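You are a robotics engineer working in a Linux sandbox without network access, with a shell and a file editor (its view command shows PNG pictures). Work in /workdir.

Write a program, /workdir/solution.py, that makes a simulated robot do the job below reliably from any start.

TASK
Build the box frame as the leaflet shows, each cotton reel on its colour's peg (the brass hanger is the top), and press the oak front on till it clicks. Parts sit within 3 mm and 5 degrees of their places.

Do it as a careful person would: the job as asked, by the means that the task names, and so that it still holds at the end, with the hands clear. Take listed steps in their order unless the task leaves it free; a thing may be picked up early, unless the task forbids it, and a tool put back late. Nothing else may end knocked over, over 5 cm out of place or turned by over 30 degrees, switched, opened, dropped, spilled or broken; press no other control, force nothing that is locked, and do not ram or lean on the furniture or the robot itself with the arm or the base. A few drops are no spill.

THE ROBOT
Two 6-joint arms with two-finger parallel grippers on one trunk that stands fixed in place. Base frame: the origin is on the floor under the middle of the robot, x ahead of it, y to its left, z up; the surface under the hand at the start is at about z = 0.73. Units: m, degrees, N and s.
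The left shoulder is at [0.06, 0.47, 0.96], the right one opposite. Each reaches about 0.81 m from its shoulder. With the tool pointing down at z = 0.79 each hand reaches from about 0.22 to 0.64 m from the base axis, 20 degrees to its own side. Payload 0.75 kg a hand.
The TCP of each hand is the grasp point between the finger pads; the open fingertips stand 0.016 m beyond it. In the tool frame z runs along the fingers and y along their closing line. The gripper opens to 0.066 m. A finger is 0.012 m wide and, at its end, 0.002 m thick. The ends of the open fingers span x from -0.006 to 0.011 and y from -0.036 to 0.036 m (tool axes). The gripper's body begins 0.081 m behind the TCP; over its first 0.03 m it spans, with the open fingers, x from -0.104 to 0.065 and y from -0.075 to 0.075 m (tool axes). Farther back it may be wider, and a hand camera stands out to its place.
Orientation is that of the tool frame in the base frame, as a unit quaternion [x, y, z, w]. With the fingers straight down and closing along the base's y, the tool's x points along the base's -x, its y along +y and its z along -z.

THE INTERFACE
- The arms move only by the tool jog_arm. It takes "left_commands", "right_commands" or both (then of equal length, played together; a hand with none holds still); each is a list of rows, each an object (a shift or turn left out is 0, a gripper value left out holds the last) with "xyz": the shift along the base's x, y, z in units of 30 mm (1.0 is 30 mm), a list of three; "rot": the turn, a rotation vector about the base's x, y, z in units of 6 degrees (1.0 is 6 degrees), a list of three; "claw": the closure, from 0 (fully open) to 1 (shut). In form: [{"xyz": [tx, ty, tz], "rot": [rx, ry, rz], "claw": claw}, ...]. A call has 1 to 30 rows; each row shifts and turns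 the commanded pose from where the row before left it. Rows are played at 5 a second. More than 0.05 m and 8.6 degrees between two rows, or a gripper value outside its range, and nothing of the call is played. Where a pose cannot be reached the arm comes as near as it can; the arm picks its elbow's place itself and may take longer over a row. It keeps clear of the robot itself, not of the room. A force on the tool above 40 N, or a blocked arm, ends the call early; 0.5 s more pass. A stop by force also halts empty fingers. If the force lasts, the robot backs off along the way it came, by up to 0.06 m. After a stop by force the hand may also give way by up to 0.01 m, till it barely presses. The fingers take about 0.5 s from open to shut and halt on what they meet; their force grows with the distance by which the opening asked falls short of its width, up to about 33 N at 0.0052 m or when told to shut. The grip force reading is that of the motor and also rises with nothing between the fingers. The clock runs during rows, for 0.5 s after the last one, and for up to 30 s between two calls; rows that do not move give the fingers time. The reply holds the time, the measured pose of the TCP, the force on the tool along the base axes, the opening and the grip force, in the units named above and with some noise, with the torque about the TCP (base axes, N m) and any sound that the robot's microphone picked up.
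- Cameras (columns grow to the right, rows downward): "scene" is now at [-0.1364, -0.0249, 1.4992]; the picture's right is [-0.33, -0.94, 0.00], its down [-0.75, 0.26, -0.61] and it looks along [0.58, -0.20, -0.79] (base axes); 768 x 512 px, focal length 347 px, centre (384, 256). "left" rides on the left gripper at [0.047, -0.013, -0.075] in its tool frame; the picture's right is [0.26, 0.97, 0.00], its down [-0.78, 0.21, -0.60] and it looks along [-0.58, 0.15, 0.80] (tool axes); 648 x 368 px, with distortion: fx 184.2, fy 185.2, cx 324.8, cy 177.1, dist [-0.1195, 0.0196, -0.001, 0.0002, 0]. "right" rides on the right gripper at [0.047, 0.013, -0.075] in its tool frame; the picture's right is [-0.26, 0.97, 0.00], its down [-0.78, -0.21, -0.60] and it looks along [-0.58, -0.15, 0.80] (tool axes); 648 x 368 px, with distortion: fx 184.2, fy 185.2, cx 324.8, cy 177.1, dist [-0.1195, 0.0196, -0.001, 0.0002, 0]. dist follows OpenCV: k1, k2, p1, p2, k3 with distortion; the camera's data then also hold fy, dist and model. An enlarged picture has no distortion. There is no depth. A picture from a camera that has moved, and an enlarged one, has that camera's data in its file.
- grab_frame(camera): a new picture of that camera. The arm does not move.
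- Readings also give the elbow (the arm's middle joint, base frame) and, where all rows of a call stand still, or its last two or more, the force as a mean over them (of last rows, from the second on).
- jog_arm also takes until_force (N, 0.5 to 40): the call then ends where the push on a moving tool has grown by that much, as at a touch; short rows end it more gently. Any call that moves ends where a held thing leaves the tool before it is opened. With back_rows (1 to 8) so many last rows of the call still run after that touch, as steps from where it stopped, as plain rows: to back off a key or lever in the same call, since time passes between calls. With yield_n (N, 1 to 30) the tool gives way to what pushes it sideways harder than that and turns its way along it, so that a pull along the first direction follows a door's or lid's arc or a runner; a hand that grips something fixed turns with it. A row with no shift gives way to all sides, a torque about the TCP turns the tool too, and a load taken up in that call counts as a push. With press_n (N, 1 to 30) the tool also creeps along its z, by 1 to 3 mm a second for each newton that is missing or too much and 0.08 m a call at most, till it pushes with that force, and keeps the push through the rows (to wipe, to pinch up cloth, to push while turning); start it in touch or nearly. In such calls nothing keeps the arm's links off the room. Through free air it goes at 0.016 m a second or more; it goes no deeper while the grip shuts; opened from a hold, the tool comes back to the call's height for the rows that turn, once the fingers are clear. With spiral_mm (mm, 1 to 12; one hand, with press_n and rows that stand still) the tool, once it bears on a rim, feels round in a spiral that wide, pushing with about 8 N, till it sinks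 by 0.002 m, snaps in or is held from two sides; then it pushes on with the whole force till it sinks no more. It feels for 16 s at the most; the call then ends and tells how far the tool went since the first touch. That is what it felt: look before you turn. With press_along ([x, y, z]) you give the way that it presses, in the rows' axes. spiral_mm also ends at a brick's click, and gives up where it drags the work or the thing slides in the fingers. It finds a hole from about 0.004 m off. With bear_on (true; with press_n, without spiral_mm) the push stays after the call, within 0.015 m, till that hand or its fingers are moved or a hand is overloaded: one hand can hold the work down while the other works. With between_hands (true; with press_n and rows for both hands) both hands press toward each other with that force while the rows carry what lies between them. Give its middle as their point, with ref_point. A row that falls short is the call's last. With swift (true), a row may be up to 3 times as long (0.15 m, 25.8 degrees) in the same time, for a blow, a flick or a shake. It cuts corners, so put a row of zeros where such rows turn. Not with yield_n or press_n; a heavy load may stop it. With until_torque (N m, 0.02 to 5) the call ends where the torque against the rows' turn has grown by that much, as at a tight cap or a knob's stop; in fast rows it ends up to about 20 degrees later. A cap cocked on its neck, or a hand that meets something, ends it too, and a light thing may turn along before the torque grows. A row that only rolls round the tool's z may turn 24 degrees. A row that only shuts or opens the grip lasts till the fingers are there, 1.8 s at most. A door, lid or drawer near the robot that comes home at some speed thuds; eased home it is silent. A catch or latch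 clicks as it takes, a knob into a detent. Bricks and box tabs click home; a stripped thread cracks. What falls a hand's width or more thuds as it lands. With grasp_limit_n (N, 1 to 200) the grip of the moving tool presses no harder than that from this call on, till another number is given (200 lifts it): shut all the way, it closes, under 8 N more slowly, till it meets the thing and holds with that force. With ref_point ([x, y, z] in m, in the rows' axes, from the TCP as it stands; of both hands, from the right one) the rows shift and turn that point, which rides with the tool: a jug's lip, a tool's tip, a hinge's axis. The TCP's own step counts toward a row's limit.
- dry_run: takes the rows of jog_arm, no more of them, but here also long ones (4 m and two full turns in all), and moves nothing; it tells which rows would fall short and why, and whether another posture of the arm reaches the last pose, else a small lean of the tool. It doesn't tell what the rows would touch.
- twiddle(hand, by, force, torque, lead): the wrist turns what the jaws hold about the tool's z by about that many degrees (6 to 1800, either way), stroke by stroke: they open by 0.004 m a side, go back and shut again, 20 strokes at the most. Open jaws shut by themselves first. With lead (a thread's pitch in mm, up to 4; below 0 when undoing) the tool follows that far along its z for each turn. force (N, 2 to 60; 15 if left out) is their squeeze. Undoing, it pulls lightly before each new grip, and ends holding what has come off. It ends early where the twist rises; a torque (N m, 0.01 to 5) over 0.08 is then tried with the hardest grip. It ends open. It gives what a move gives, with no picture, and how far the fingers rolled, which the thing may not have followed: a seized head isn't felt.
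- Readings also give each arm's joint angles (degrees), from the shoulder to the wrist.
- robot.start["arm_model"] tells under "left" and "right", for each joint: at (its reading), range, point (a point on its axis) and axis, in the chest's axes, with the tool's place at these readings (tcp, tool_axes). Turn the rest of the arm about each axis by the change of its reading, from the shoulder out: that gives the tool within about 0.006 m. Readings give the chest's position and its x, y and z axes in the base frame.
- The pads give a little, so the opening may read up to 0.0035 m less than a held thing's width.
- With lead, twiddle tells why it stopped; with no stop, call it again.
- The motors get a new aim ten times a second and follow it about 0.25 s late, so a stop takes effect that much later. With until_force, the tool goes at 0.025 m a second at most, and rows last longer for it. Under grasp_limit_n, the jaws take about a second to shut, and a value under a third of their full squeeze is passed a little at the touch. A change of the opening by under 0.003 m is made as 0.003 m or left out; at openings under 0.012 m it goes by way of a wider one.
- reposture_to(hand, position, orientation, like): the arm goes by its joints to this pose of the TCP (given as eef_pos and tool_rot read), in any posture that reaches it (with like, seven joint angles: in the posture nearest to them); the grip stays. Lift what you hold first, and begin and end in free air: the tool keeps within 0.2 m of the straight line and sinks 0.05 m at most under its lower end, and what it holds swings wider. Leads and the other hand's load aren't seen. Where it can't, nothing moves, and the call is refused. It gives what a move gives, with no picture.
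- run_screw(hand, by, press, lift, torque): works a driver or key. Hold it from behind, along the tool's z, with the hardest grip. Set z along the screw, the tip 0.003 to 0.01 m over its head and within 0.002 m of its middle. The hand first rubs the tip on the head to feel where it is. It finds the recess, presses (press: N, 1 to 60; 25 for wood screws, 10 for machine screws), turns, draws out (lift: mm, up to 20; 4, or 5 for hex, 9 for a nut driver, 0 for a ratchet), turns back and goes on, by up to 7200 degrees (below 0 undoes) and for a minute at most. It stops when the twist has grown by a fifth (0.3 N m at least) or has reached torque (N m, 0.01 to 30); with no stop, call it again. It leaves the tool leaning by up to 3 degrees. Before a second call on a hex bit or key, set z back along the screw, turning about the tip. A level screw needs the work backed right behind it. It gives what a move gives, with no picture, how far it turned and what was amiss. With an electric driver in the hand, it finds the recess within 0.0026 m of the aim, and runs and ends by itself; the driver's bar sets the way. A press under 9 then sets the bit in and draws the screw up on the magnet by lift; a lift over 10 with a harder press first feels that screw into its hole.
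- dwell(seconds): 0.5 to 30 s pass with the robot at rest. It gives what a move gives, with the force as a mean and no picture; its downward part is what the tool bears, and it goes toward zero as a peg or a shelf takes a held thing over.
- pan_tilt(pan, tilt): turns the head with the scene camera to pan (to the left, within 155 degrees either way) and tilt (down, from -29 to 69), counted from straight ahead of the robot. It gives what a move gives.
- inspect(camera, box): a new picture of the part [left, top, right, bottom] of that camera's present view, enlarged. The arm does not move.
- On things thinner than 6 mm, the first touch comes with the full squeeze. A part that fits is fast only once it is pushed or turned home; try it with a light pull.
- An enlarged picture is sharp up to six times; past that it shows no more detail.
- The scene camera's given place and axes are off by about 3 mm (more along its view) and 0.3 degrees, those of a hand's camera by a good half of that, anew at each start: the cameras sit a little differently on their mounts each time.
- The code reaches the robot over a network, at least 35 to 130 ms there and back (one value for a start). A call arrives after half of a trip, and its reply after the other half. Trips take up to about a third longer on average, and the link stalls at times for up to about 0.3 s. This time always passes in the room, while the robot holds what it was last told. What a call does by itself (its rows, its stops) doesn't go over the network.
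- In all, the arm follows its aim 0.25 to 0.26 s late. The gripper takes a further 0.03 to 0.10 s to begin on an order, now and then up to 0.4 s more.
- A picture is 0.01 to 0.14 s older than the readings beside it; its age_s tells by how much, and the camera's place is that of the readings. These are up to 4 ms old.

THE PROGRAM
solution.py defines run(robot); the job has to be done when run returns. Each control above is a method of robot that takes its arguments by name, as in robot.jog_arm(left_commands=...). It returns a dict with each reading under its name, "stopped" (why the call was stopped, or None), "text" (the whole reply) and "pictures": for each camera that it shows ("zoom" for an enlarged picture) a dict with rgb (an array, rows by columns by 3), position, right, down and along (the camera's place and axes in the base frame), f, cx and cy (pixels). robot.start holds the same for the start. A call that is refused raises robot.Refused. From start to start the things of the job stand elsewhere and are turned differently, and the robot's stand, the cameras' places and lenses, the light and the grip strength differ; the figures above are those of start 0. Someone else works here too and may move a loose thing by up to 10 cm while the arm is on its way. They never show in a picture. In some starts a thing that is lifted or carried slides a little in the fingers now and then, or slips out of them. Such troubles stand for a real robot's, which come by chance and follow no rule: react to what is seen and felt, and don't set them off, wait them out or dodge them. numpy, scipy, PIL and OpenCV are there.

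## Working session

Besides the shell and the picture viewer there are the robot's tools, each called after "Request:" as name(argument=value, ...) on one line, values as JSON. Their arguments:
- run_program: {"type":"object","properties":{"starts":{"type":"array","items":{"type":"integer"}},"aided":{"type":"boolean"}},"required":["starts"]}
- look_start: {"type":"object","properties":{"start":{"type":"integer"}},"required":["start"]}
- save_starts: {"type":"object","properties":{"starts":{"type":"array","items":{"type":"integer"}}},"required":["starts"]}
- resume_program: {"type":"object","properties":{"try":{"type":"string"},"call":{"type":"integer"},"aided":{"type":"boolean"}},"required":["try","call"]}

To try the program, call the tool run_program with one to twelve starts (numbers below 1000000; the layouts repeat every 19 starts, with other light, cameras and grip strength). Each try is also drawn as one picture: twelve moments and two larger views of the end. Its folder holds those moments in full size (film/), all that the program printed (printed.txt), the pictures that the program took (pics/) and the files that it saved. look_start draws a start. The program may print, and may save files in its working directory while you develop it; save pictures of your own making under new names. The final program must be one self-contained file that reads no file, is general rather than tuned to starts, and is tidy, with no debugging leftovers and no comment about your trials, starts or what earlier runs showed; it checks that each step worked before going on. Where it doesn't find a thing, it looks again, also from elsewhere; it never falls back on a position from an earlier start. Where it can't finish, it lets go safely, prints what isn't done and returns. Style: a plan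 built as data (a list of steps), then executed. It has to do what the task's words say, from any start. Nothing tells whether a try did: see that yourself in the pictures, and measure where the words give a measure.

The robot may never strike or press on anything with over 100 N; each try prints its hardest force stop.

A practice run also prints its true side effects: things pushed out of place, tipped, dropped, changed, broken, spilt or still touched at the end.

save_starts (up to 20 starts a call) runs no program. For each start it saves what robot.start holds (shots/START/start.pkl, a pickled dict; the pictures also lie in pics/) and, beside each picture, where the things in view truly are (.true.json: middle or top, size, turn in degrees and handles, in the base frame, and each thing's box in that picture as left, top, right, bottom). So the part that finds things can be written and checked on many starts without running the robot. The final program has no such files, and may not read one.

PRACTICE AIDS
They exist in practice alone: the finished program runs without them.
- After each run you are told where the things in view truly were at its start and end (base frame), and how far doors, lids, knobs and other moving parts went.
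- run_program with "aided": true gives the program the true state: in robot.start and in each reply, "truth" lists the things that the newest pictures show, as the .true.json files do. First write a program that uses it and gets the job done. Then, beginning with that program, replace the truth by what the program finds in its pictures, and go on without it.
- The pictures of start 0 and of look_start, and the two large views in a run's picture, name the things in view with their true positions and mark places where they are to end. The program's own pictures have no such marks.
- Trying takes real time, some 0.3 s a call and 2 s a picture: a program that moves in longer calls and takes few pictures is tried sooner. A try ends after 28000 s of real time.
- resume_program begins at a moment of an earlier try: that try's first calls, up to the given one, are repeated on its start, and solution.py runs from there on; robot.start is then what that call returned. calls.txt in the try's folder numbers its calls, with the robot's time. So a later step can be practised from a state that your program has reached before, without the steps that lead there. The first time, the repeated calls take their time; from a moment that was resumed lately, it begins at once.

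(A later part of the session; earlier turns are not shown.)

```bash
cd /workdir && cat dev/g_robot.py dev/h_kinds.py dev/i_bench.py
```

```text
# ---------------------------------------------------------------- cameras and arms

class Camera(Frame):
    def __init__(self, robot, belief, name, picture, local, freedom, carrier=None):
        super().__init__(belief, local, freedom, carrier)
        self.robot, self.name, self.whole = robot, name, View(picture)

    def enlarge(self, box):
        return self.robot.inspect(camera=self.name, box=[int(round(v)) for v in box])["pictures"]["zoom"]

    def enlarge_at(self, point, width):
        """A picture that shows so many metres around a point."""
        self.whole.T = self.T
        size = self.whole.size
        half = size / 2 * np.clip(width * self.whole.focal[0] / apply(inv(self.T), point)[2] / size[0], 1 / 6, 0.9)
        middle = np.clip(self.whole.project(point), half, size - half)
        return self.enlarge([*(middle - half), *(middle + half)])


HAND_VIEW = (224, 10, 424, 240)
JOINT_ERROR = np.array([0.7, 1.0, 1.0, 2.2, 2.0, 2.5]) * DEG
JOINT_PLAY = np.array([0.05, 0.07, 0.07, 0.2, 0.15, 0.25]) * DEG
STICTION = np.array([0.08, 0.9, 0.42, 0.2, 0.22, 0.05]) * DEG
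SMALL_MOVE = np.array([0.04, 0.12, 0.12, 0.1, 0.08, 0.1]) * DEG
FULL_OPENING = 0.066


class Arm:
    """One arm. Its true joint angles are the read ones plus a lasting error and a changing play."""

    def __init__(self, robot, belief, side, on_reply):
        self.robot, self.belief, self.side, self.on_reply = robot, belief, side, on_reply
        self.errors = np.zeros((2, 6))
        self.slot = belief.enrol(self, np.diag(np.r_[JOINT_ERROR, JOINT_PLAY]))
        self.q = self.aim = read_joints(side, robot.start)
        self.lean = np.zeros(6)
        self.read(robot.start)
        picture = robot.start["pictures"][side]
        self.camera = Camera(robot, belief, side, picture, inv(self.T) @ camera_pose(picture), loose(1.8, 0.25), self)

    @property
    def posture(self):
        return self.q + self.errors.sum(0)

    @property
    def T(self):
        return forward(self.side, self.posture)

    def slopes(self, point):
        slopes = np.zeros((6, len(self.belief.spread)))
        slopes[:, self.slot] = np.tile(lever(self.T[:3, 3], point) @ jacobian(self.side, self.posture), 2)
        return slopes

    def correct(self, step):
        self.errors += step.reshape(2, 6)

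    def read(self, reply):
        q = read_joints(self.side, reply)
        keep = np.exp(-np.abs(q - self.q) / (6 * DEG) - norm(q - self.q) / (40 * DEG))
        self.errors[1] *= keep
        self.belief.fade(self.slot, np.r_[np.ones(6), keep], np.diag(np.r_[np.zeros(6), JOINT_PLAY * np.sqrt(1 - keep ** 2)]))
        self.q, self.width = q, reply[self.side + "_gripper_width"]

    def bodies(self, posture=None, width=None):
        frames = joint_frames(self.side, self.posture if posture is None else posture)
        hand = hand_body(round((self.width if width is None else width) / MM))
        return [(hand, frames[-1]), (LINK, frames[2]), (LINK, frames[1])]

    def suits(self, posture, spare=6 * DEG):
        q = posture - self.errors[0]
        return ((q > JOINT_LOW + spare).all() and (q < JOINT_HIGH - spare).all()
                and q[2] > 26 * DEG + spare and q[4] > 9 * DEG + spare and abs(q[3]) < 126 * DEG - spare)

    def posture_for(self, T):
        """The true joint angles that put the tool at T with some room left to move, or None."""
        posture = inverse(self.side, T)
        return posture if posture is not None and self.suits(posture) else None

    def send(self, aims, opening=None, **options):
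        """Play joint aims as rows of jog_arm."""
        poses = [forward(self.side, q) for q in [self.aim] + aims]
        steps = [step_between(a, b) for a, b in zip(poses, poses[1:])]
        rows = [{"xyz": (s[:3] / 0.03).tolist(), "rot": (s[3:] / (6 * DEG)).tolist()} for s in steps]
        if opening is not None:
            rows[0]["claw"] = float(np.clip(1 - opening / FULL_OPENING, 0, 1))
        reply = self.robot.jog_arm(**{self.side + "_commands": rows}, **options)
        self.aim = aims[-1]
        self.on_reply(reply)
        if reply["stopped"]:
            self.aim, self.lean = self.q, np.zeros(6)
            raise Trouble(f"the {self.side} arm was stopped: {reply['stopped']}")

    def advance(self, moves):
        """Make joint moves, one a row. The aim leads by as much as friction holds each joint back."""
        for first in range(0, len(moves), 29):
            aims, lean, start = [self.aim], self.lean, self.q
            for move in moves[first:first + 29]:
                change = np.minimum(np.abs(move) / SMALL_MOVE, 1) ** 2 * (np.sign(move) - lean)
                lean = lean + change
                aims.append(aims[-1] + move + 0.8 * change * STICTION)
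            self.send(aims[1:] + aims[-1:])
            went = self.q - start
            stuck = np.clip(self.lean + (aims[-1] - aims[0] - went) / STICTION, -1, 1)
            self.lean = np.where(np.abs(went) > 0.12 * DEG, np.sign(went), stuck) if len(moves) < 4 else lean

    def follow(self, postures, pace=0.025):
        """Go through postures, by at most pace metres a row."""
        moves, here = [], self.posture
        for posture in postures:
            speed = np.max([np.abs(jacobian(self.side, q) @ (posture - here)) for q in (here, posture)], 0)
            count = int(np.ceil(max(norm(speed[:3]), 0.22 * norm(speed[3:]), 0.2 * np.abs(posture - here).max(), 1e-9)
                                / pace))
            moves += [(posture - here) / count] * count
            here = posture
        self.advance(moves)

    def slide(self, goal, pace=0.012):
        """Go straight to a pose nearby."""
        start = self.T
        step = step_between(start, goal)
        count = 1 + int(norm(step[:3]) / pace)
        postures = [inverse(self.side, nudged(start, step * (k + 1) / count), self.posture) for k in range(count)]
        if any(posture is None for posture in postures):
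            raise Trouble(f"the {self.side} hand cannot reach that far")
        self.follow(postures, pace)

    def correction(self, goal):
        """The joint move toward a pose that cares most for the place across the table and the heading."""
        weight = 1 / np.array([0.3 * MM, 0.3 * MM, 1.5 * MM, DEG, DEG, 0.15 * DEG])
        effort = np.diag(1 / (np.array([2, 0.4, 0.4, 1, 1, 2]) * DEG))
        slopes = np.vstack([jacobian(self.side, self.posture) * weight[:, None], effort])
        return np.linalg.lstsq(slopes, np.r_[step_between(self.T, goal) * weight, np.zeros(6)], rcond=None)[0]

    def is_at(self, goal, within):
        miss = step_between(self.T, goal)
        return max(norm(miss[:2]), abs(miss[2]) / 4, 0.03 * norm(miss[3:5]), 0.11 * abs(miss[5])) < within

    def settle(self, goal, within=0.4 * MM):
        if not self.is_at(goal, 3 * MM):
            self.slide(goal)
        for _ in range(12):
            if self.is_at(goal, within):
                return
            self.advance([0.8 * self.correction(goal)])

    def relax(self):
        """Stop pushing."""
        self.send([(self.aim + self.q) / 2, self.q])
        self.lean = np.zeros(6)

    def grip(self, opening, **options):
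        self.send([self.aim] * 3, opening, **options)


# ---------------------------------------------------------------- kinds of things, and ways to hold them

Grasp = namedtuple("Grasp", "tool width cost")       # tool: the tool's pose in the thing's frame
Kind = namedtuple("Kind", "body hull rests twins grasps pattern", defaults=((), (), None))
FINGERTIP = np.array([2.9, 0, 16]) * MM


def grasp(tip, heading, lean, width, cost):
    """From above, with the fingertips at tip (mm), leaning about the closing line (degrees)."""
    tool = pose(np.array(tip) * MM, (0, 0, heading * DEG)) @ turn(y=np.pi - lean * DEG) @ shift(*-FINGERTIP)
    return Grasp(tool, width * MM, cost + (lean / 35) ** 2)


def headings(step, stop=360, start=0, z=0.0):
    return [pose((0, 0, z), (0, 0, angle * DEG)) for angle in range(start, stop, step)]


def outline(body):
    return Body([(block(*np.column_stack([body.low, body.high]).ravel()), "table")], 10 * MM)


def reel_kind(colour):
    grasps = [grasp((0, 0, -3), heading, lean, 25, 0) for heading in range(0, 360, 15) for lean in range(-48, 49, 8)]
    hull = Body(millimetres([(lathe([(13, -14), (13, 14)], count=10), colour)]), 15 * MM)
    return Kind(Body(reel_shape(colour)), hull, [shift(z=TABLE + 14 * MM)], headings(15), grasps)


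def strip_kind(shape):
    body = Body(shape)
    end, half, top = body.high / MM
    grasps = [grasp((x, 0, top - depth), heading, lean, 2 * half, (x / 55) ** 2 + (18 - depth) / 8)
              for x in np.arange(-6, 7) * 15 if abs(x) < end - 11 and abs(x) != 30
              for heading in (0, 180) for lean in range(-50, 51, 10) for depth in (12, 18)]
    return Kind(body, outline(body), [], headings(180), grasps)


def plain_kind(shape, rests):
    body = Body(shape)
    return Kind(body, outline(body), rests)


def front_kind():
    grasps = [grasp((x * 110, y * 95, 48.5), heading + 90 * x, lean, 24, 2 * abs(x))
              for x, y in ((0, -1), (0, 1), (-1, 0), (1, 0)) for heading in (0, 180) for lean in range(-40, 41, 10)]
    return plain_kind(front_shape(), headings(8, 180, z=TABLE))._replace(twins=headings(180), grasps=grasps)


LONG_LINING, SHORT_LINING = strip_kind(lining_shape(103, 32.5)), strip_kind(lining_shape(79.5, 27.5))
LONG_DIVIDER, SHORT_DIVIDER = strip_kind(long_divider_shape()), strip_kind(short_divider_shape())
FRONT = front_kind()
BACK = plain_kind(back_shape(), headings(8, z=TABLE))._replace(
    hull=blocks_body("board", (-122, 122, -107, 107, 0, 18),
                     *[(x - 3, x + 3, y - 3, y + 3, 18, 36) for x in (-65, 0, 65) for y in (-55, 0, 55)]))
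RACK = plain_kind(rack_shape(), headings(6, z=TABLE))
LEAFLET = Kind(Body(leaflet_shape()[:1], 8 * MM),
               Body(millimetres([([(x, y, z) for x, z in ((0, 0), (150, 260), (190, 0)) for y in (-210, 210)], "paper")]), 9),
               headings(5, 46, -45, TABLE), pattern=Body(leaflet_shape(), 9))


# ---------------------------------------------------------------- the workbench: finding and following things

class Thing(Frame):
    def __init__(self, belief, name, kind):
        super().__init__(belief, np.eye(4), loose(0, 0))
        self.name, self.kind, self.known = name, kind, False


@lru_cache(32)
def joined(*pieces):
    """One body from several, each given as (body, flattened pose)."""
    return Body([part for body, T in pieces for part in moved(body.parts, np.reshape(T, (4, 4)))])


def flat(shifts, spin, T):
    """The freedom (mm, degrees) of a thing at T to slide and spin on the table, along its own axes."""
    return loose((shifts, shifts, 0.2), (0.05, 0.05, spin), inv(T))


class Bench:
    """The robot and all that it knows of the things in front of it."""

    def __init__(self, robot):
        self.robot, self.belief, self.reply = robot, Belief(), robot.start
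        self.arms = self.left, self.right = [Arm(robot, self.belief, side, self.take_in) for side in SHOULDER]
        self.fingers = {arm: Frame(self.belief, np.eye(4), loose(0.3, 0.4), arm) for arm in self.arms}
        self.things, self.head = [], None
        self.back, self.rack = self.add("back", BACK), self.add("rack", RACK)
        self.leaflet, self.wall = self.add("leaflet", LEAFLET), self.add("wall", Kind(WALL, WALL, []))

    def add(self, name, kind):
        self.things.append(Thing(self.belief, name, kind))
        return self.things[-1]

    def take_in(self, reply):
        self.reply = reply
        for arm in self.arms:
            arm.read(reply)

    def other(self, arm):
        return self.left if arm is self.right else self.right

    def aim_head(self, pan=-8, tilt=49):
        self.take_in(self.robot.pan_tilt(pan=pan, tilt=tilt))
        picture = self.robot.grab_frame(camera="scene")["pictures"]["scene"]
        self.head = Camera(self.robot, self.belief, "scene", picture, camera_pose(picture), loose((3, 3, 5), 0.3))

    def riders(self, thing):
        """The strips that stand in a thing; they are matched as one body with it."""
        return [t for t in self.things if t.known and t.carrier is thing and len(t.kind.twins) == 2]

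    def figure(self, thing):
        pieces = [(thing.kind.body, np.eye(4))] + [(t.kind.body, t.local) for t in self.riders(thing)]
        return joined(*[(body, tuple(T.round(4).ravel())) for body, T in pieces]) if pieces[1:] else thing.kind.body

    def scenery(self, *but):
        """All that may hide a thing or show behind it."""
        skipped = [*but, *(rider for thing in but for rider in self.riders(thing))]
        things = [(t.kind.body, t.T) for t in self.things if t.known and t not in skipped]
        return things + self.left.bodies() + self.right.bodies() + [(TRUNK, np.eye(4))]

    def grip_axes(self, thing):
        """Turns a step of a held thing about the finger pads, in the tool's axes, into a step in its own frame."""
        return np.kron(np.eye(2), thing.local[:3, :3].T) @ lever(FINGERTIP - 6 * MM * UP, thing.local[:3, 3])

    def doubt(self, thing):
        """How a thing may have shifted unnoticed."""
        if thing.carrier in self.arms:
            return self.grip_axes(thing) @ loose((3, 0.3, 3), (3, 4, 0.3))
        return flat(4, 2, thing.T)

    def match(self, camera, view, frame, body, others, doubt=None):
        """Fit a body near its believed pose; returns the fit and a function that takes it into the belief."""
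        view.T, T = camera.T, frame.T
        slopes = frame.slopes(T[:3, 3]) - camera.slopes(T[:3, 3])
        floor = loose(0.12 + 0.25 * norm(T[:3, 3] - view.eye), 0.08)
        before = slopes @ self.belief.spread @ slopes.T + floor @ floor.T
        if doubt is not None:
            before += slopes[:, frame.slot] @ doubt @ doubt.T @ slopes[:, frame.slot].T
        fit = Fit(view, body, T, np.linalg.cholesky(before), others)

        def accept():
            if doubt is not None:
                frame.blur(doubt)
            self.belief.learn(slopes, step_between(T, fit.T), before, fit.spread)
        return fit, accept

    def observe(self, camera, view, thing, doubt=None):
        """Learn from a view of a thing, which may have shifted by doubt. Tells whether it was seen."""
        body, others = self.figure(thing), self.scenery(thing)
        fit, accept = self.match(camera, view, thing, body, others)
        if doubt is not None and fit.match < 0.8:
            wider, accept_wider = self.match(camera, view, thing, body, others, doubt)
            if wider.match > fit.match + 0.08:
                fit, accept = wider, accept_wider
        seen = fit.match > 0.5 and fit.count > 12
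        if seen:
            accept()
        return seen

    def observe_fingers(self, arm, camera, view):
        hand = hand_body(round(arm.width / MM))
        others = [(Body(hand.parts[2:], 9), arm.T)] + [item for item in self.scenery() if item[0] is not hand]
        fit, accept = self.match(camera, view, self.fingers[arm], Body(finger_shape(arm.width), MM), others)
        if fit.match > 0.6 and fit.count > 12:
            accept()

    def charts(self, x=0.47, width=0.85):
        middles = [np.array([x, -0.48 + k * CHART_WIDTH, TABLE]) for k in range(3)]
        return [Chart(self.head.enlarge_at(middle, width), self.head.T, middle) for middle in middles]

    def find_wall(self, chart):
        """The wall on the right is where the table's hue ends."""
        x, y = np.meshgrid(np.arange(0.35, 0.7, 0.01), np.arange(-0.55, -0.85, -0.002))
        at = chart.project(np.dstack([x, y, np.full_like(x, TABLE)]))
        hue = np.median(cv2.remap(chart.tints, np.float32(at), None, cv2.INTER_LINEAR)[..., 1:], 1)
        change = norm(hue - np.median(hue[:20], 0))
        edge = y[np.argmax(np.r_[change[:-1] > max(0.3, 0.5 * np.median(change[-30:])), True]), 0]
        self.wall.put(shift(0, edge, TABLE), loose(0, 0))
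        self.wall.known = True

    def find(self, thing, charts):
        """Seek a thing all over the table. Tells whether it was found."""
        body, others = self.figure(thing), self.scenery(thing)
        pattern = thing.kind.pattern or body
        taken = [(t.kind.hull, t.T) for t in self.things if t.known and t is not thing and t.carrier is None]
        rough = [(score, T, chart) for chart in charts for score, T in chart.candidates(pattern, thing.kind.rests, taken, 2)]
        rough.sort(key=lambda item: -item[0])
        size, best = norm(body.high - body.low), (0, None)
        freedom = loose((30 * size + 2, 30 * size + 2, 0), (0, 0, 4 if len(thing.kind.rests) > 1 else 0))
        for _, T, chart in rough[:5]:
            fit = Fit(chart, body, T, freedom, others)
            if fit.count > 10:
                merit = fit.match * chart.likeness(chart.swatch(pattern, fit.T, others, 600))[0]
                best = max(best, (merit, fit.T, chart), key=lambda item: item[0])
        thing.known = best[0] > 0.25
        if thing.known:
            thing.put(best[1], flat(8, 1.5, best[1]))
            self.observe(self.head, best[2], thing)
        return thing.known
```

```bash
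cd /workdir && cat dev/j_planner.py dev/k_worker.py dev/m_plan.py
```

```text
# ---------------------------------------------------------------- choosing grasps and routes

Hold = namedtuple("Hold", "cost arm grasp choice")    # choice: the index of the pose that the thing has then
REACH_IN, LET_GO = 14 * MM, 6 * MM                    # how much wider than a thing the fingers open
MEETING_POINTS = [(0.36, 0.0, 0.93), (0.33, -0.09, 0.95), (0.33, 0.09, 0.95), (0.43, 0.0, 0.95)]


def strain(q):
    """What it costs to work in a posture: a stretched arm or a straight or twisted wrist is unsteady."""
    q = q / DEG
    return (max(0, 55 - q[2]) / 13) ** 2 + (max(0, 40 - q[4], q[4] - 108) / 15) ** 2 + (q[3] / 70) ** 2 \
        + (max(0, abs(q[5]) - 140) / 15) ** 2


class Planner:
    def __init__(self, bench):
        self.bench = bench

    def obstacles(self, *but):
        things = [t for t in self.bench.things if t.known and t not in but and t.carrier not in self.bench.arms]
        return [(t.kind.hull, t.T) for t in things] + [(TABLE_TOP, np.eye(4)), (TRUNK, np.eye(4))]

    def outfit(self, arm, posture=None):
        """The hand, the forearm and what the hand holds."""
        bodies = arm.bodies(posture)[:2]
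        return bodies + [(t.kind.hull, bodies[0][1] @ t.local) for t in self.bench.things if t.carrier is arm]

    def room(self, arm, posture, scene):
        return min(clearance(apply(T, body.probes), scene) for body, T in self.outfit(arm, posture))

    def route(self, arm, goal):
        """Postures that lead to the goal, well clear of everything."""
        other, start, rng = self.bench.other(arm), arm.posture, np.random.default_rng(0)
        scene = self.obstacles() + self.outfit(other) + other.bodies()[2:]
        ends = [(q, self.room(arm, q, scene)) for q in (start, goal)]

        def is_clear(path, margin):
            samples = [a + (b - a) * share for a, b in zip(path, path[1:])
                       for share in np.linspace(1, 0, 2 + int(norm(b - a) / (3 * DEG)))[:-1]]
            return all(self.room(arm, q, scene) > min(margin, *(gap - 2 * MM + 0.03 * norm(q - end) for end, gap in ends))
                       for q in rng.permutation(samples))

        def raised(q, height):
            slopes = jacobian(arm.side, q) * np.repeat([1, 0.15], 3)[:, None]
            return q + np.linalg.solve(slopes.T @ slopes + 1e-4 * np.eye(6), slopes[2] * height)

        for attempt in range(400):
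            height = (0, 0.03, 0.06, 0.1, 0.15)[attempt % 5]
            a, b = raised(start, height), raised(goal, height)
            swerve = rng.normal(size=6) * [1, 0.6, 1, 0.3, 0.6, 0.3] * min(attempt // 5 * 2, 25) * DEG
            shares = np.sort(rng.random((2, 6)), 0) if attempt >= 5 else ()
            path = [start, a, *(a + (b - a) * share + swerve for share in shares), b, goal]
            if all(arm.suits(q, 0) for q in path[1:-1]) or attempt == 0:
                if is_clear(path, 0.025 if attempt < 200 else 0.012):
                    return path[1:] if attempt else [goal]
        raise Trouble(f"no free way for the {arm.side} arm")

    def stance(self, arm, tool, width, scene):
        """What it costs to have the tool at a pose; infinite where it can't be."""
        posture = arm.posture_for(tool)
        if posture is None or arm.posture_for(shift(z=0.05) @ tool) is None:
            return np.inf
        probes = hand_body(round(width / MM)).probes
        near = probes[:, 2] > -34 * MM
        body = clearance(apply(tool, probes[~near]), scene)
        tips = clearance(apply(tool, probes[near]), scene) if body > 7 * MM else 0
        if tips < 0.5 * MM:
            return np.inf
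        return strain(posture) + (max(0, 6 - tips / MM) / 3) ** 2 + (max(0, 25 - body / MM) / 9) ** 2

    def holds(self, arm, thing, poses, spare, grasps=None):
        """The ways, cheapest first, in which an arm can hold a thing that lies at one of the poses."""
        scene, costs, found = self.obstacles(thing), {}, []
        for g in grasps or thing.kind.grasps:
            options = []
            for T in poses:
                tool = T @ g.tool
                key = (tool.round(3) + 0.0).tobytes()
                if key not in costs:
                    costs[key] = self.stance(arm, tool, g.width + spare, scene) if tool[2, 2] < -0.5 else np.inf
                options.append(costs[key])
            if min(options) < np.inf:
                found.append(Hold(min(options), arm, g, int(np.argmin(options))))
        return sorted(found, key=lambda hold: hold.cost + hold.grasp.cost)

    def meeting(self, thing, give, take):
        """The cheapest (cost, pose of the thing) for passing it from one hold to another."""
        scene, options = self.obstacles(thing), []
        for point, heading, pitch in itertools.product(MEETING_POINTS, headings(20), (0, -20, 20)):
            T = shift(*point) @ heading @ turn(y=pitch * DEG)
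            postures = [hold.arm.posture_for(T @ hold.grasp.tool @ shift(z=z)) for z in (0, -0.05) for hold in (give, take)]
            if all(q is not None for q in postures):
                options.append((sum(map(strain, postures)) / 2 + abs(pitch) / 50, T, postures))
        for cost, T, postures in sorted(options, key=lambda option: option[0])[:8]:
            giver = self.outfit(give.arm, postures[0])[:2]
            if (min(self.room(hold.arm, q, scene) for hold, q in zip((give, take), postures)) > 0.025
                    and clearance(apply(T, thing.kind.hull.probes), scene) > 0.025
                    and self.room(take.arm, postures[1], giver[1:]) > 0.025):
                return cost, T
        return np.inf, None

    def pairs(self, gives, takes):
        """Pairs of holds, cheapest first, in which the two hands keep apart."""
        ways = unit(np.array([way for way in itertools.product((-6, -3, 0, 3, 6), (-3, 0, 3), range(-4, 5)) if any(way)]))

        def reaches(holds, ways):
            corners = hand_body(30).corners
            corners = np.vstack([corners, corners - 0.04 * UP])
            return np.float32([(apply(hold.grasp.tool, corners) @ ways.T).max(0) for hold in holds])

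        taken = reaches(takes, -ways)
        gaps = np.array([-(given + taken).min(1) for given in reaches(gives, ways)]) / MM
        costs = np.add.outer([h.cost + 0.4 * h.grasp.cost for h in gives], [h.cost + h.grasp.cost for h in takes])
        costs = np.where(gaps > 12, costs + (np.maximum(0, 30 - gaps) / 12) ** 2, np.inf)
        order = zip(*np.unravel_index(np.argsort(costs, axis=None)[:3000], costs.shape))
        return [(costs[i, j], gives[i], takes[j]) for i, j in order if costs[i, j] < np.inf]

    def transfer(self, thing, seats):
        """The cheapest way to bring a thing to one of its seats: (first hold, meeting pose or None, last hold)."""
        arms = self.bench.arms
        picks = {arm: self.holds(arm, thing, [thing.T], REACH_IN) for arm in arms}
        places = {arm: self.holds(arm, thing, seats, LET_GO) for arm in arms}
        ways = [(np.inf, None)]
        for arm in arms:
            ends = {id(hold.grasp): hold for hold in places[arm]}
            ways += [(pick.cost + pick.grasp.cost + ends[id(pick.grasp)].cost, pick, None, ends[id(pick.grasp)])
                     for pick in picks[arm] if id(pick.grasp) in ends]
        for giver, taker in (arms, arms[::-1]):
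            pairs = self.pairs(picks[giver], places[taker]) if picks[giver] and places[taker] else []
            for cost, give, take in pairs[:8] + pairs[8:400:20] + pairs[400::200]:
                if cost + 3 < min(way[0] for way in ways):
                    more, T = self.meeting(thing, give, take)
                    ways.append((cost + 2.5 + more, give, T, take))
        cost, *way = min(ways, key=lambda way: way[0])
        if cost == np.inf:
            raise Trouble(f"no grasp brings the {thing.name} to its place")
        return way


# ---------------------------------------------------------------- the work

REST = {"left": (0.3, 0.48, 1.08), "right": (0.3, -0.48, 1.08)}


def pointing_down(point, heading=0.0):
    return pose(point, (0, 0, heading)) @ turn(y=np.pi)


class Worker:
    def __init__(self, robot):
        self.bench = Bench(robot)
        self.planner = Planner(self.bench)

    def travel(self, arm, T):
        posture = inverse(arm.side, T)
        if posture is None or not arm.suits(posture, 0):
            raise Trouble(f"the {arm.side} hand cannot reach that far")
        arm.follow(self.planner.route(arm, posture))

    def rest(self, *arms):
        for arm in arms:
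            if norm(arm.T[:3, 3] - REST[arm.side]) > 0.05:
                self.travel(arm, pointing_down(REST[arm.side]))

    def look(self, camera, *things, fingers=None):
        """Take a picture and learn from it; tells for each thing whether it was seen about where it should be."""
        bench = self.bench
        if camera is bench.head:
            size = norm(things[0].kind.body.high - things[0].kind.body.low)
            view = View(camera.enlarge_at(things[0].T[:3, 3] + 0.02 * UP, size + 0.1))
        else:
            view = View(camera.enlarge(HAND_VIEW))
        if fingers:
            bench.observe_fingers(fingers, camera, view)
        return [bench.observe(camera, view, thing, bench.doubt(thing)) for thing in things]

    def survey(self, steps):
        bench = self.bench
        self.rest(*bench.arms)
        bench.aim_head()
        charts = bench.charts()
        bench.find_wall(charts[0])
        parts = [bench.add(step.name, step.kind) for step in steps]
        strips = [part for part in parts if not part.kind.rests]
        for strip, y in zip(strips, RACK_SLOTS):
            strip.put(shift(0, y * MM, 6 * MM + strip.kind.body.high[2]), loose((2, 0.4, 0.2), (0.5, 0.1, 0.3)), bench.rack)
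            strip.known = True
        for thing in [bench.back, bench.rack] + [part for part in parts[::-1] if part not in strips]:
            if not bench.find(thing, charts):
                print("not found:", thing.name)
        bench.find(bench.leaflet, bench.charts(0.75, 1.3))

    def calibrate(self, arm, thing):
        """Learn the arm's errors by looking at a big thing from a few sides."""
        toward = (thing.T[:3, 3] - SHOULDER[arm.side]) * [1, 1, 0]
        point = thing.T[:3, 3] - unit(toward) * max(0.04, norm(toward) - 0.5) + 0.15 * UP
        for turned in (0, -60, 60):
            self.travel(arm, pointing_down(point, np.arctan2(toward[1], toward[0]) + turned * DEG))
            self.look(arm.camera, thing, fingers=arm)

    def approach(self, arm, thing, g, back_off):
        """Bring the open fingers round a thing; back_off(d) shifts a pose d metres out along the way in."""
        def goal(distance):
            return back_off(thing.T @ g.tool, distance)

        arm.grip(g.width + REACH_IN)
        self.travel(arm, goal(0.05))
        for distance in (0.025, 0):
            holder = [thing.carrier] if isinstance(thing.carrier, Thing) else []
            if not self.look(arm.camera, *holder, thing, fingers=arm)[-1]:
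                raise Lost(thing)
            if not arm.is_at(goal(distance + 0.025), 2 * MM):
                arm.settle(goal(distance + 0.025), 1.5 * MM)
            arm.settle(goal(distance), 1.0 * MM if distance else 0.7 * MM)

    def close_on(self, arm, thing, g):
        arm.grip(0)
        if not g.width - 4.5 * MM < arm.width < g.width + 3 * MM:
            raise Trouble(f"the fingers did not close properly on the {thing.name}")

    def take_over(self, arm, thing, g):
        """The thing now rides in this hand, centred and squared by the fingers."""
        thing.pass_to(arm)
        local = thing.local
        if len(thing.kind.twins) > 2:
            across = unit(np.cross(local[:3, 2], np.cross([0, 1, 0], local[:3, 2])))
        else:
            across = local[:3, :3] @ g.tool[:3, 1]
        tip = shift(*FINGERTIP - 6 * MM * UP)
        local = tip @ pose(turn=np.cross(across, [0, 1, 0])) @ inv(tip) @ local
        thing.local = shift(y=-local[1, 3]) @ local
        axes = self.bench.grip_axes(thing)
        rows = np.zeros((6, len(self.bench.belief.spread)))
        rows[:, thing.slot] = axes @ np.diag([1, 0, 1, 0, 1, 0]) @ np.linalg.inv(axes)
        self.bench.belief.recast(thing.slot, rows, axes @ loose((0.7, 0.25, 0.7), (1.5, 1.0, 0.3)))

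    def pick(self, thing, hold):
        arm = hold.arm
        self.approach(arm, thing, hold.grasp, lambda T, d: shift(z=d) @ T)
        self.close_on(arm, thing, hold.grasp)
        self.take_over(arm, thing, hold.grasp)
        arm.slide(shift(z=0.055) @ arm.T, 0.007)

    def hand_over(self, thing, give, T, take):
        giver, taker = give.arm, take.arm
        self.travel(giver, T @ inv(thing.local))
        self.look(self.bench.head, thing)
        self.look(giver.camera, thing)
        self.approach(taker, thing, take.grasp, lambda T, d: T @ shift(z=-d))
        self.close_on(taker, thing, take.grasp)
        self.take_over(taker, thing, take.grasp)
        giver.grip(give.grasp.width + 20 * MM)
        giver.slide(giver.T @ shift(z=-0.05))
        self.rest(giver)

    def lower(self, arm, goal):
        """Go straight down to a pose in short steps. Returns the height that is left when something stops it."""
        lag = 0
        while True:
            gap = arm.T[2, 3] - goal[2, 3]
            if gap < 0.5 * MM or lag > 5 * MM:
                return gap
            step = min(4 * MM, gap + 0.5 * MM)
            arm.slide(shift(z=-step) @ arm.T, 1.5 * MM)
            lag = max(0, lag + step - (gap - arm.T[2, 3] + goal[2, 3]) - 0.5 * MM)

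    def place(self, thing, seat, entry):
        bench, arm = self.bench, thing.carrier

        def goal(height):
            return bench.back.T @ shift(z=height) @ seat @ inv(thing.local)

        self.travel(arm, goal(0.06))
        self.look(bench.head, bench.back, thing)
        if not self.look(arm.camera, bench.back, thing)[0]:
            raise Lost(bench.back)
        arm.settle(goal(0.05), 1.5 * MM)
        for attempt in range(4):
            arm.settle(goal(entry + 4 * MM), 0.8 * MM)
            self.look(bench.head, bench.back, thing)
            self.look(arm.camera, bench.back, thing)
            arm.settle(goal(entry + 3 * MM))
            if self.lower(arm, goal(0)) < 2.5 * MM:
                break
            arm.relax()
            bench.back.blur(flat(0.7, 0.3, bench.back.T))
            thing.blur(bench.doubt(thing) / 3)
        else:
            raise Trouble(f"the {thing.name} does not go in")
        arm.grip(max(arm.width + LET_GO, 12.5 * MM))
        thing.put(seat, loose(0.4, 0.3), bench.back)
        bench.back.blur(flat(0.5, 0.2, bench.back.T))
        arm.slide(shift(z=0.06) @ arm.T, 0.007)

    def fit(self, thing, step):
        seats = [step.seat @ twin for twin in thing.kind.twins]
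        first, meeting, last = self.planner.transfer(thing, [self.bench.back.T @ seat for seat in seats])
        self.rest(self.bench.other(first.arm))
        self.pick(thing, first)
        if meeting is not None:
            self.hand_over(thing, first, meeting, last)
        self.place(thing, seats[last.choice], step.entry)


# ---------------------------------------------------------------- the plan, as the leaflet has it

Step = namedtuple("Step", "action name kind seat entry")    # entry: the height over its seat where a part first fits in
REEL_COLOURS = [("red", "orange", "yellow"), ("green", "blue", "purple"), ("pink", "black", "white")]


def seat_at(x, y, z, heading=0):
    """A place in the back's frame (mm, degrees)."""
    return pose(np.array([x, y, z]) * MM, (0, 0, heading * DEG))


PLAN = [
    *[Step("fit", f"{colour} reel", reel_kind(colour), seat_at(65 * (column - 1), 55 * (1 - row), 32), 18 * MM)
      for row, colours in enumerate(REEL_COLOURS) for column, colour in enumerate(colours)],
    Step("fit", "top lining", LONG_LINING, seat_at(0, 84, 29), 10 * MM),
    Step("fit", "bottom lining", LONG_LINING, seat_at(0, -84, 29), 10 * MM),
    Step("fit", "left lining", SHORT_LINING, seat_at(-99, 0, 29, 90), 42 * MM),
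    Step("fit", "right lining", SHORT_LINING, seat_at(99, 0, 29, 90), 42 * MM),
    Step("fit", "upper long divider", LONG_DIVIDER, seat_at(0, 27.5, 34), 32 * MM),
    Step("fit", "lower long divider", LONG_DIVIDER, seat_at(0, -27.5, 34), 32 * MM),
    Step("fit", "left short divider", SHORT_DIVIDER, seat_at(-32.5, 0, 34, 90), 32 * MM),
    Step("fit", "right short divider", SHORT_DIVIDER, seat_at(32.5, 0, 34, 90), 32 * MM),
    Step("cover", "oak front", FRONT, seat_at(0, 0, 8), 42 * MM),
]
```

```bash
cd /workdir && cat dev/x_dev.py dev/x_main.py dev/sim.py dev/tools.py dev/build.py; cat /tmp/t.py
```

```text
# ================= development only
import pickle,time,os
np.set_printoptions(precision=1,suppress=True,linewidth=220)
U=np.array([1e3]*3+[1/DEG]*3)
LOG=[]; DRAW=True
def log(*a): LOG.append(f'[{len(REC.calls)}] '+' '.join(str(x) for x in a))
class Rec:
    def __init__(s,robot): s.r=robot; s.start=robot.start; s.Refused=robot.Refused; s.calls=[]; s.truth=robot.start.get('truth')
    def __getattr__(s,name):
        def f(**kw):
            r=getattr(s.r,name)(**kw); s.calls.append((name,kw,{**r,'pictures':{k:{a:b for a,b in p.items() if a!='rgb'} for k,p in r['pictures'].items()}}))
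            s.truth=r.get('truth') or s.truth
            for l in r['text'].split('\n'):
                if not l.startswith(('t:','left_','right_','chest','head','left j','right j','stops so')) and name=='jog_arm': log('  >',l[:200])
            return r
        return f
    def save(s):
        pickle.dump((s.start,s.calls),open('rec.pkl','wb')); open('log.txt','w').write('\n'.join(LOG)+'\n')
def overlay(view,fit):
    if not hasattr(view,'im'): view.im=np.clip(view.rgb,0,255).astype('u1')[...,::-1].copy(); view.n=len(REC.calls)
    if hasattr(fit,'good') and len(fit.good)==len(fit.edges.at):
        for p,g in zip(np.rint(fit.edges.at).astype(int),fit.good): view.im[p[1],p[0]]=(0,255,0) if g else (255,0,255)
    os.makedirs('ov',exist_ok=True); cv2.imwrite(f'ov/{view.n:04d}.jpg',view.im,[1,92,cv2.IMWRITE_JPEG_SAMPLING_FACTOR,cv2.IMWRITE_JPEG_SAMPLING_FACTOR_444])
_match=Bench.match
def match(self,camera,view,frame,body,others,doubt=None):
    T=frame.T; fit,acc=_match(self,camera,view,frame,body,others,doubt)
    log('   fit',camera.name,getattr(frame,'name','fingers'),'wide' if doubt is not None else '',f'{fit.match:.2f} n{fit.count:.0f}',step_between(T,fit.T)*U); k=len(LOG)-1
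    if DRAW and doubt is None: overlay(view,fit)
    def a():
        LOG[k]+=' *'; acc()
    return fit,a
Bench.match=match
def dev(main):
    def run(robot):
        global REC
        REC=Rec(robot); t0=time.time()
        try: main(REC)
        finally: REC.save(); print('calls',len(REC.calls),'real',round(time.time()-t0),'cpu',round(time.process_time()))
    return run
def gs(h): 
    G=h.grasp.tool; return f"{h.arm.side} c{h.cost:.1f} tip{apply(G,FINGERTIP)*1e3} lean{np.arcsin(G[2,0])/DEG:.0f} cam{np.arctan2(G[1,0],G[0,0])/DEG:.0f}"
def wrap(cls,name,after=None,before=None):
    f=getattr(cls,name)
    def g(self,*a,**k):
        if before: before(self,*a,**k)
        r=f(self,*a,**k)
        if after: after(self,r,*a,**k)
        return r
    setattr(cls,name,g)
wrap(Planner,'transfer',lambda s,r,t,*a:log('PLAN',t.name,gs(r[0]),'|',None if r[1] is None else (r[1][:3,3]*1e3,round(yaw_of(r[1])/DEG)),'|',gs(r[2])))
wrap(Arm,'settle',lambda s,r,g,*a,**k:log('  settled',step_between(g,s.T)*U))
wrap(Arm,'grip',lambda s,r,o,**k:log('  grip',s.side,round(o*1e3,1),s.width))
wrap(Worker,'lower',lambda s,r,arm,g,*a:log('  LOWER',round(r*1e3,1),step_between(g,arm.T)*U,s.bench.reply[arm.side+'_force']))
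def main(robot):
    w=Worker(robot); b=w.bench; w.survey(PLAN); w.calibrate(b.left,b.rack); w.rest(b.left); w.calibrate(b.right,b.back)
    for step in PLAN[:-1]:
        t=[t for t in b.things if t.name==step.name][0]
        w.fit(t,step)
    w.rest(*b.arms); w.look(b.head,b.back)
run=dev(main)
# kinematic dry run of the logic, no pictures
exec(open('/workdir/dev/tools.py').read()); exec(open('/workdir/dev/x_dev.py').read())
class Kin:
    Refused=Exception
    def __init__(s,i):
        s.start=pickle.load(open(f'/workdir/shots/{i}/start.pkl','rb')); s.T={h:forward(h,read_joints(h,s.start)) for h in SHOULDER}; s.w={h:0.066 for h in SHOULDER}; s.held=0; s.t=0
    def rep(s):
        r=dict(stopped=None,text='',pictures={},t=s.t)
        for h,T in s.T.items():
            q=inverse(h,T); assert q is not None,'reach'
            r.update({h+'_eef_pos':T[:3,3],h+'_tool_rot':Rotation.from_matrix(T[:3,:3]).as_quat(),h+'_joint angles':np.insert(q/DEG*JOINT_SIGN[h],2,0),h+'_gripper_width':s.w[h],h+'_force':[0,0,0]})
        return r
    def jog_arm(s,**kw):
        for h in SHOULDER:
            rows=kw.get(h+'_commands',[]); assert len(rows)<=30; s.t+=len(rows)*.2+.35
            for row in rows:
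                d=np.r_[np.array(row['xyz'])*.03,np.array(row['rot'])*6*DEG]; assert norm(d[:3])<.05 and norm(d[3:])<8.6*DEG,d*U
                s.T[h]=nudged(s.T[h],d)
                if 'claw' in row: s.w[h]=0.066*(1-row['claw']) or s.held
        return s.rep()
def layout(i):
    f=f'/workdir/dev/layouts/{i}.pkl'
    if not os.path.exists(f):
        os.makedirs(os.path.dirname(f),exist_ok=True); R=Kin(i); b=Bench(R); p=R.start['pictures']['scene']; tr=truth(i)
        out={'back':truth_box(tr[0]),'rack':truth_rack(tr)}; out.update({t['name'].replace('cotton ',''):shift(*t['centre']) for t in tr[9:]})
        ch=[Chart(p,None,[0.47,y,TABLE]) for y in (-.48,-.12)]; b.find_wall(ch[0]); out['wall']=b.wall.T; taken=[(BACK.hull,out['back']),(RACK.hull,out['rack'])]
        for n,K,cs in (('oak front',FRONT,ch),('leaflet',LEAFLET,[Chart(p,None,[0.85,y,TABLE]) for y in (-.3,.06)]),('black reel',reel_kind('black'),ch),('white reel',reel_kind('white'),ch)):
            c=[x for c in cs for x in c.candidates(K.pattern or K.body,K.rests,taken,2) if 'reel' not in n or x[1][0,3]<.5 and x[1][1,3]<-.25]; out[n]=max(c,key=lambda x:x[0])[1]
        pickle.dump(out,open(f,'wb'))
    return pickle.load(open(f,'rb'))
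def world(i,L=None):
    global REC
    R=Kin(i); REC=Rec(R); w=Worker(REC); b=w.bench; L=L or layout(i); LOG.clear()
    parts=[b.add(s.name,s.kind) for s in PLAN[:18]]
    for t,y in zip(parts[9:17],RACK_SLOTS): t.put(shift(0,y*MM,6*MM+t.kind.body.high[2]),loose(1,1),b.rack)
    for t in b.things:
        t.known=True
        if t.name in L: t.put(L[t.name],loose(1,1))
    w.look=lambda cam,*ts,**k:[True]*len(ts); co=w.close_on
    def close_on(arm,t,g): R.held=g.width; co(arm,t,g)
    w.close_on=close_on
    return w,b,parts
import sys,pickle,json,glob,os,time
from PIL import Image
for f in sorted(glob.glob('/workdir/dev/[a-w]_*.py')): exec(compile(open(f).read(),f,'exec'))
exec(open('/workdir/dev/par.py').read())
np.set_printoptions(precision=2,suppress=True,linewidth=200)
def load(f):
    f=f[:-4] if f.endswith('.png') else f
    p=json.load(open(f+'.json')); p['rgb']=np.array(Image.open(f+'.png').convert('RGB')); return p
def draw(view,items,sc=2,crop=None):
    im=cv2.resize(np.clip(view.rgb,0,255).astype('u1'),None,fx=sc,fy=sc,interpolation=cv2.INTER_CUBIC)
    for it in items:
        if isinstance(it,Fit):
            if not hasattr(it,'edges'): continue
            pts,good=it.edges.at,it.good
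        elif isinstance(it,Edges): pts,good=it.at,np.full(len(it.at),2)
        else: pts,good=np.atleast_2d(it),np.full(len(np.atleast_2d(it)),2)
        for p,g in zip(pts,good):
            u,v=np.rint((p+0.5)*sc-0.5).astype(int)
            if 0<=u<im.shape[1]-1 and 0<=v<im.shape[0]-1: im[v:v+(2 if sc>1 else 1),u:u+(2 if sc>1 else 1)]=[(255,0,0),(0,255,0),(0,255,255)][int(g)]
    if crop: im=im[int(crop[1]*sc):int(crop[3]*sc),int(crop[0]*sc):int(crop[2]*sc)]
    return im
def sheet(ims,cols,out='/tmp/a.png'):
    h=max(i.shape[0] for i in ims); w=max(i.shape[1] for i in ims); rows=(len(ims)+cols-1)//cols
    M=np.zeros((rows*h,cols*w,3),'u1')
    for k,i in enumerate(ims): M[k//cols*h:k//cols*h+i.shape[0],k%cols*w:k%cols*w+i.shape[1]]=i
    Image.fromarray(M).save(out)
def label(im,t):
    im=np.ascontiguousarray(im); cv2.putText(im,str(t),(3,14),0,0.5,(255,0,255),1); return im
U=np.array([1e3]*3+[1/DEG]*3)
def rd(r,h): return pose(r[h+'_eef_pos'],Rotation.from_quat(r[h+'_tool_rot']).as_rotvec())
def untint(t): return np.clip(np.exp(t@np.linalg.inv(WEIGH_COLOUR*[2.2,3.4,3.4]))-25,0,255).astype('u1')
def render(view,scene,step=1):
    u,v=np.meshgrid(np.arange(0,view.size[0],step),np.arange(0,view.size[1],step))
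    return np.clip(np.exp(cast(view.eye,view.rays(np.stack([u,v],-1).reshape(-1,2)),scene)[1]),0,255).astype('u1').reshape(*u.shape,3)
class End(BaseException): pass
class Replay:
    Refused=type('Refused',(Exception,),{})
    def __init__(s,d,stop=None):
        s.d=glob.glob(f'/workdir/runs/{d}*')[0] if not os.path.isdir(f'/workdir/runs/{d}') else f'/workdir/runs/{d}'; s.start,s.calls=pickle.load(open(s.d+'/rec.pkl','rb')); s.k=0; s.stop=stop or len(s.calls)
        fs=sorted((f for f in glob.glob(s.d+'/pics/*.png') if '/000_' not in f[-16:]),key=lambda f:int(os.path.basename(f).split('_')[0])); s.files=dict(zip([k+1 for k,c in enumerate(s.calls) if c[2]['pictures']],fs))
    def reply(s,n):
        r=dict(s.calls[n-1][2]); r['pictures']={k:dict(p,rgb=np.array(Image.open(s.files[n]).convert('RGB'))) for k,p in r['pictures'].items()}; return r
    def __getattr__(s,name):
        def f(**kw):
            if s.k>=s.stop or s.calls[s.k][0]!=name: raise End(f'call {s.k+1} {name}')
            s.k+=1; return s.reply(s.k)
        return f
def replay(d,stop=None,src=None):
    """Run a solution on recorded replies; returns its globals and the locals of the frames where it ended."""
    R=Replay(d,stop); G={'__name__':'sol'}; f=src or R.d+'/solution.py'; exec(compile(open(f).read(),f,'exec'),G); os.makedirs('/tmp/rp',exist_ok=True); os.chdir('/tmp/rp'); L={}
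    try: G['run'](R)
    except End as e:
        print('END',e); tb=e.__traceback__
        while tb: L[tb.tb_frame.f_code.co_name]=dict(tb.tb_frame.f_locals); tb=tb.tb_next
    os.chdir('/workdir'); return G,L
if os.path.exists('/tmp/a.png'): os.remove('/tmp/a.png')
#!/usr/bin/env python3
import sys,glob
fs=sorted(glob.glob('/workdir/dev/[a-w]_*.py'))+['/workdir/dev/'+f for f in sys.argv[1:]]
s=''.join(open(f).read() for f in fs); compile(s,'solution.py','exec'); open('/workdir/solution.py','w').write(s); print(len(s.splitlines()),'lines')
exec(open('/workdir/dev/sim.py').read())
for i in map(int,sys.argv[1:]):
    w,b,parts=world(i); t0=time.time(); w.rest(*b.arms); w.calibrate(b.left,b.rack); w.rest(b.left); w.calibrate(b.right,b.back)
    try:
        for t,s in zip(parts[:17],PLAN): w.fit(t,s)
    except Trouble as e: print('TROUBLE',t.name,e)
    print(i,len(REC.calls),round(REC.r.t),round(time.time()-t0)); 
    if len(sys.argv)<3: print('\n'.join(l for l in LOG if 'PLAN' in l))
```

```bash
cd /workdir && dev/build.py x_dev.py x_main.py && (OMP_NUM_THREADS=1 OPENBLAS_NUM_THREADS=1 nohup python3 -u /tmp/t.py 0 1 2 3 4 6 7 8 9 10 11 12 13 14 15 16 17 18 > /tmp/dry.txt 2>&1 &) ; sleep 1; echo started
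```

```text
1438 lines
started
```

Request:
run_program(starts=[5])

```text
start 5: the program crashed; ended at 178 s after 128 calls; force stops 0; side effects: rf reel red is still touched; picture: runs/014_start5/film.png
truly, at the start (base frame, m): box frame back middle [0.435, -0.069, 0.749], turned -87.0 degrees; long lining strip middle [0.443, 0.125, 0.757], turned 15.0 degrees; long lining strip middle [0.434, 0.16, 0.757], turned 15.0 degrees; short lining strip middle [0.424, 0.195, 0.757], turned 15.0 degrees; short lining strip middle [0.415, 0.23, 0.757], turned 15.0 degrees; long divider middle [0.406, 0.265, 0.752], turned 15.0 degrees; long divider middle [0.397, 0.299, 0.752], turned 15.0 degrees; short divider middle [0.387, 0.334, 0.752], turned 15.0 degrees; short divider middle [0.378, 0.369, 0.752], turned 15.0 degrees; red cotton reel middle [0.304, -0.527, 0.744], turned -116.0 degrees; orange cotton reel middle [0.322, -0.39, 0.744], turned -97.0 degrees; yellow cotton reel middle [0.263, -0.313, 0.744], turned -82.0 degrees; green cotton reel middle [0.239, -0.472, 0.744], turned -102.0 degrees; blue cotton reel middle [0.249, -0.228, 0.744], turned -122.0 degrees; purple cotton reel middle [0.322, -0.272, 0.744], turned -89.0 degrees; pink cotton reel middle [0.255, -0.358, 0.744], turned 1.0 degrees
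truly, at the end (base frame, m): box frame back middle [0.433, -0.071, 0.749], turned -87.0 degrees; long lining strip middle [0.443, 0.125, 0.757], turned 15.0 degrees; long lining strip middle [0.434, 0.16, 0.757], turned 15.0 degrees; short lining strip middle [0.424, 0.195, 0.757], turned 15.0 degrees; short lining strip middle [0.415, 0.23, 0.757], turned 15.0 degrees; long divider middle [0.406, 0.265, 0.752], turned 15.0 degrees; long divider middle [0.397, 0.299, 0.752], turned 15.0 degrees; short divider middle [0.387, 0.334, 0.752], turned 15.0 degrees; short divider middle [0.378, 0.369, 0.752], turned 15.0 degrees; red cotton reel middle [0.47, -0.005, 0.782], turned 67.0 degrees; orange cotton reel middle [0.322, -0.39, 0.744], turned -97.0 degrees; yellow cotton reel middle [0.263, -0.313, 0.744], turned -82.0 degrees; green cotton reel middle [0.239, -0.472, 0.744], turned -102.0 degrees; blue cotton reel middle [0.249, -0.228, 0.744], turned -122.0 degrees; purple cotton reel middle [0.322, -0.272, 0.744], turned -89.0 degrees; pink cotton reel middle [0.255, -0.358, 0.744], turned 1.0 degrees
calls 128 real 129 cpu 28
Traceback (most recent call last):
  File "solution.py", line 1415, in run
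    try: main(REC)
         ~~~~^^^^^
  File "solution.py", line 1436, in main
    w.fit(t,step)
    ~~~~~^^^^^^^^
  File "solution.py", line 1350, in fit
    self.place(thing, seats[last.choice], step.entry)
    ~~~~~~~~~~^^^^^^^^^^^^^^^^^^^^^^^^^^^^^^^^^^^^^^^
  File "solution.py", line 1337, in place
    raise Trouble(f"the {thing.name} does not go in")
<run_path>.Trouble: the red reel does not go in
```

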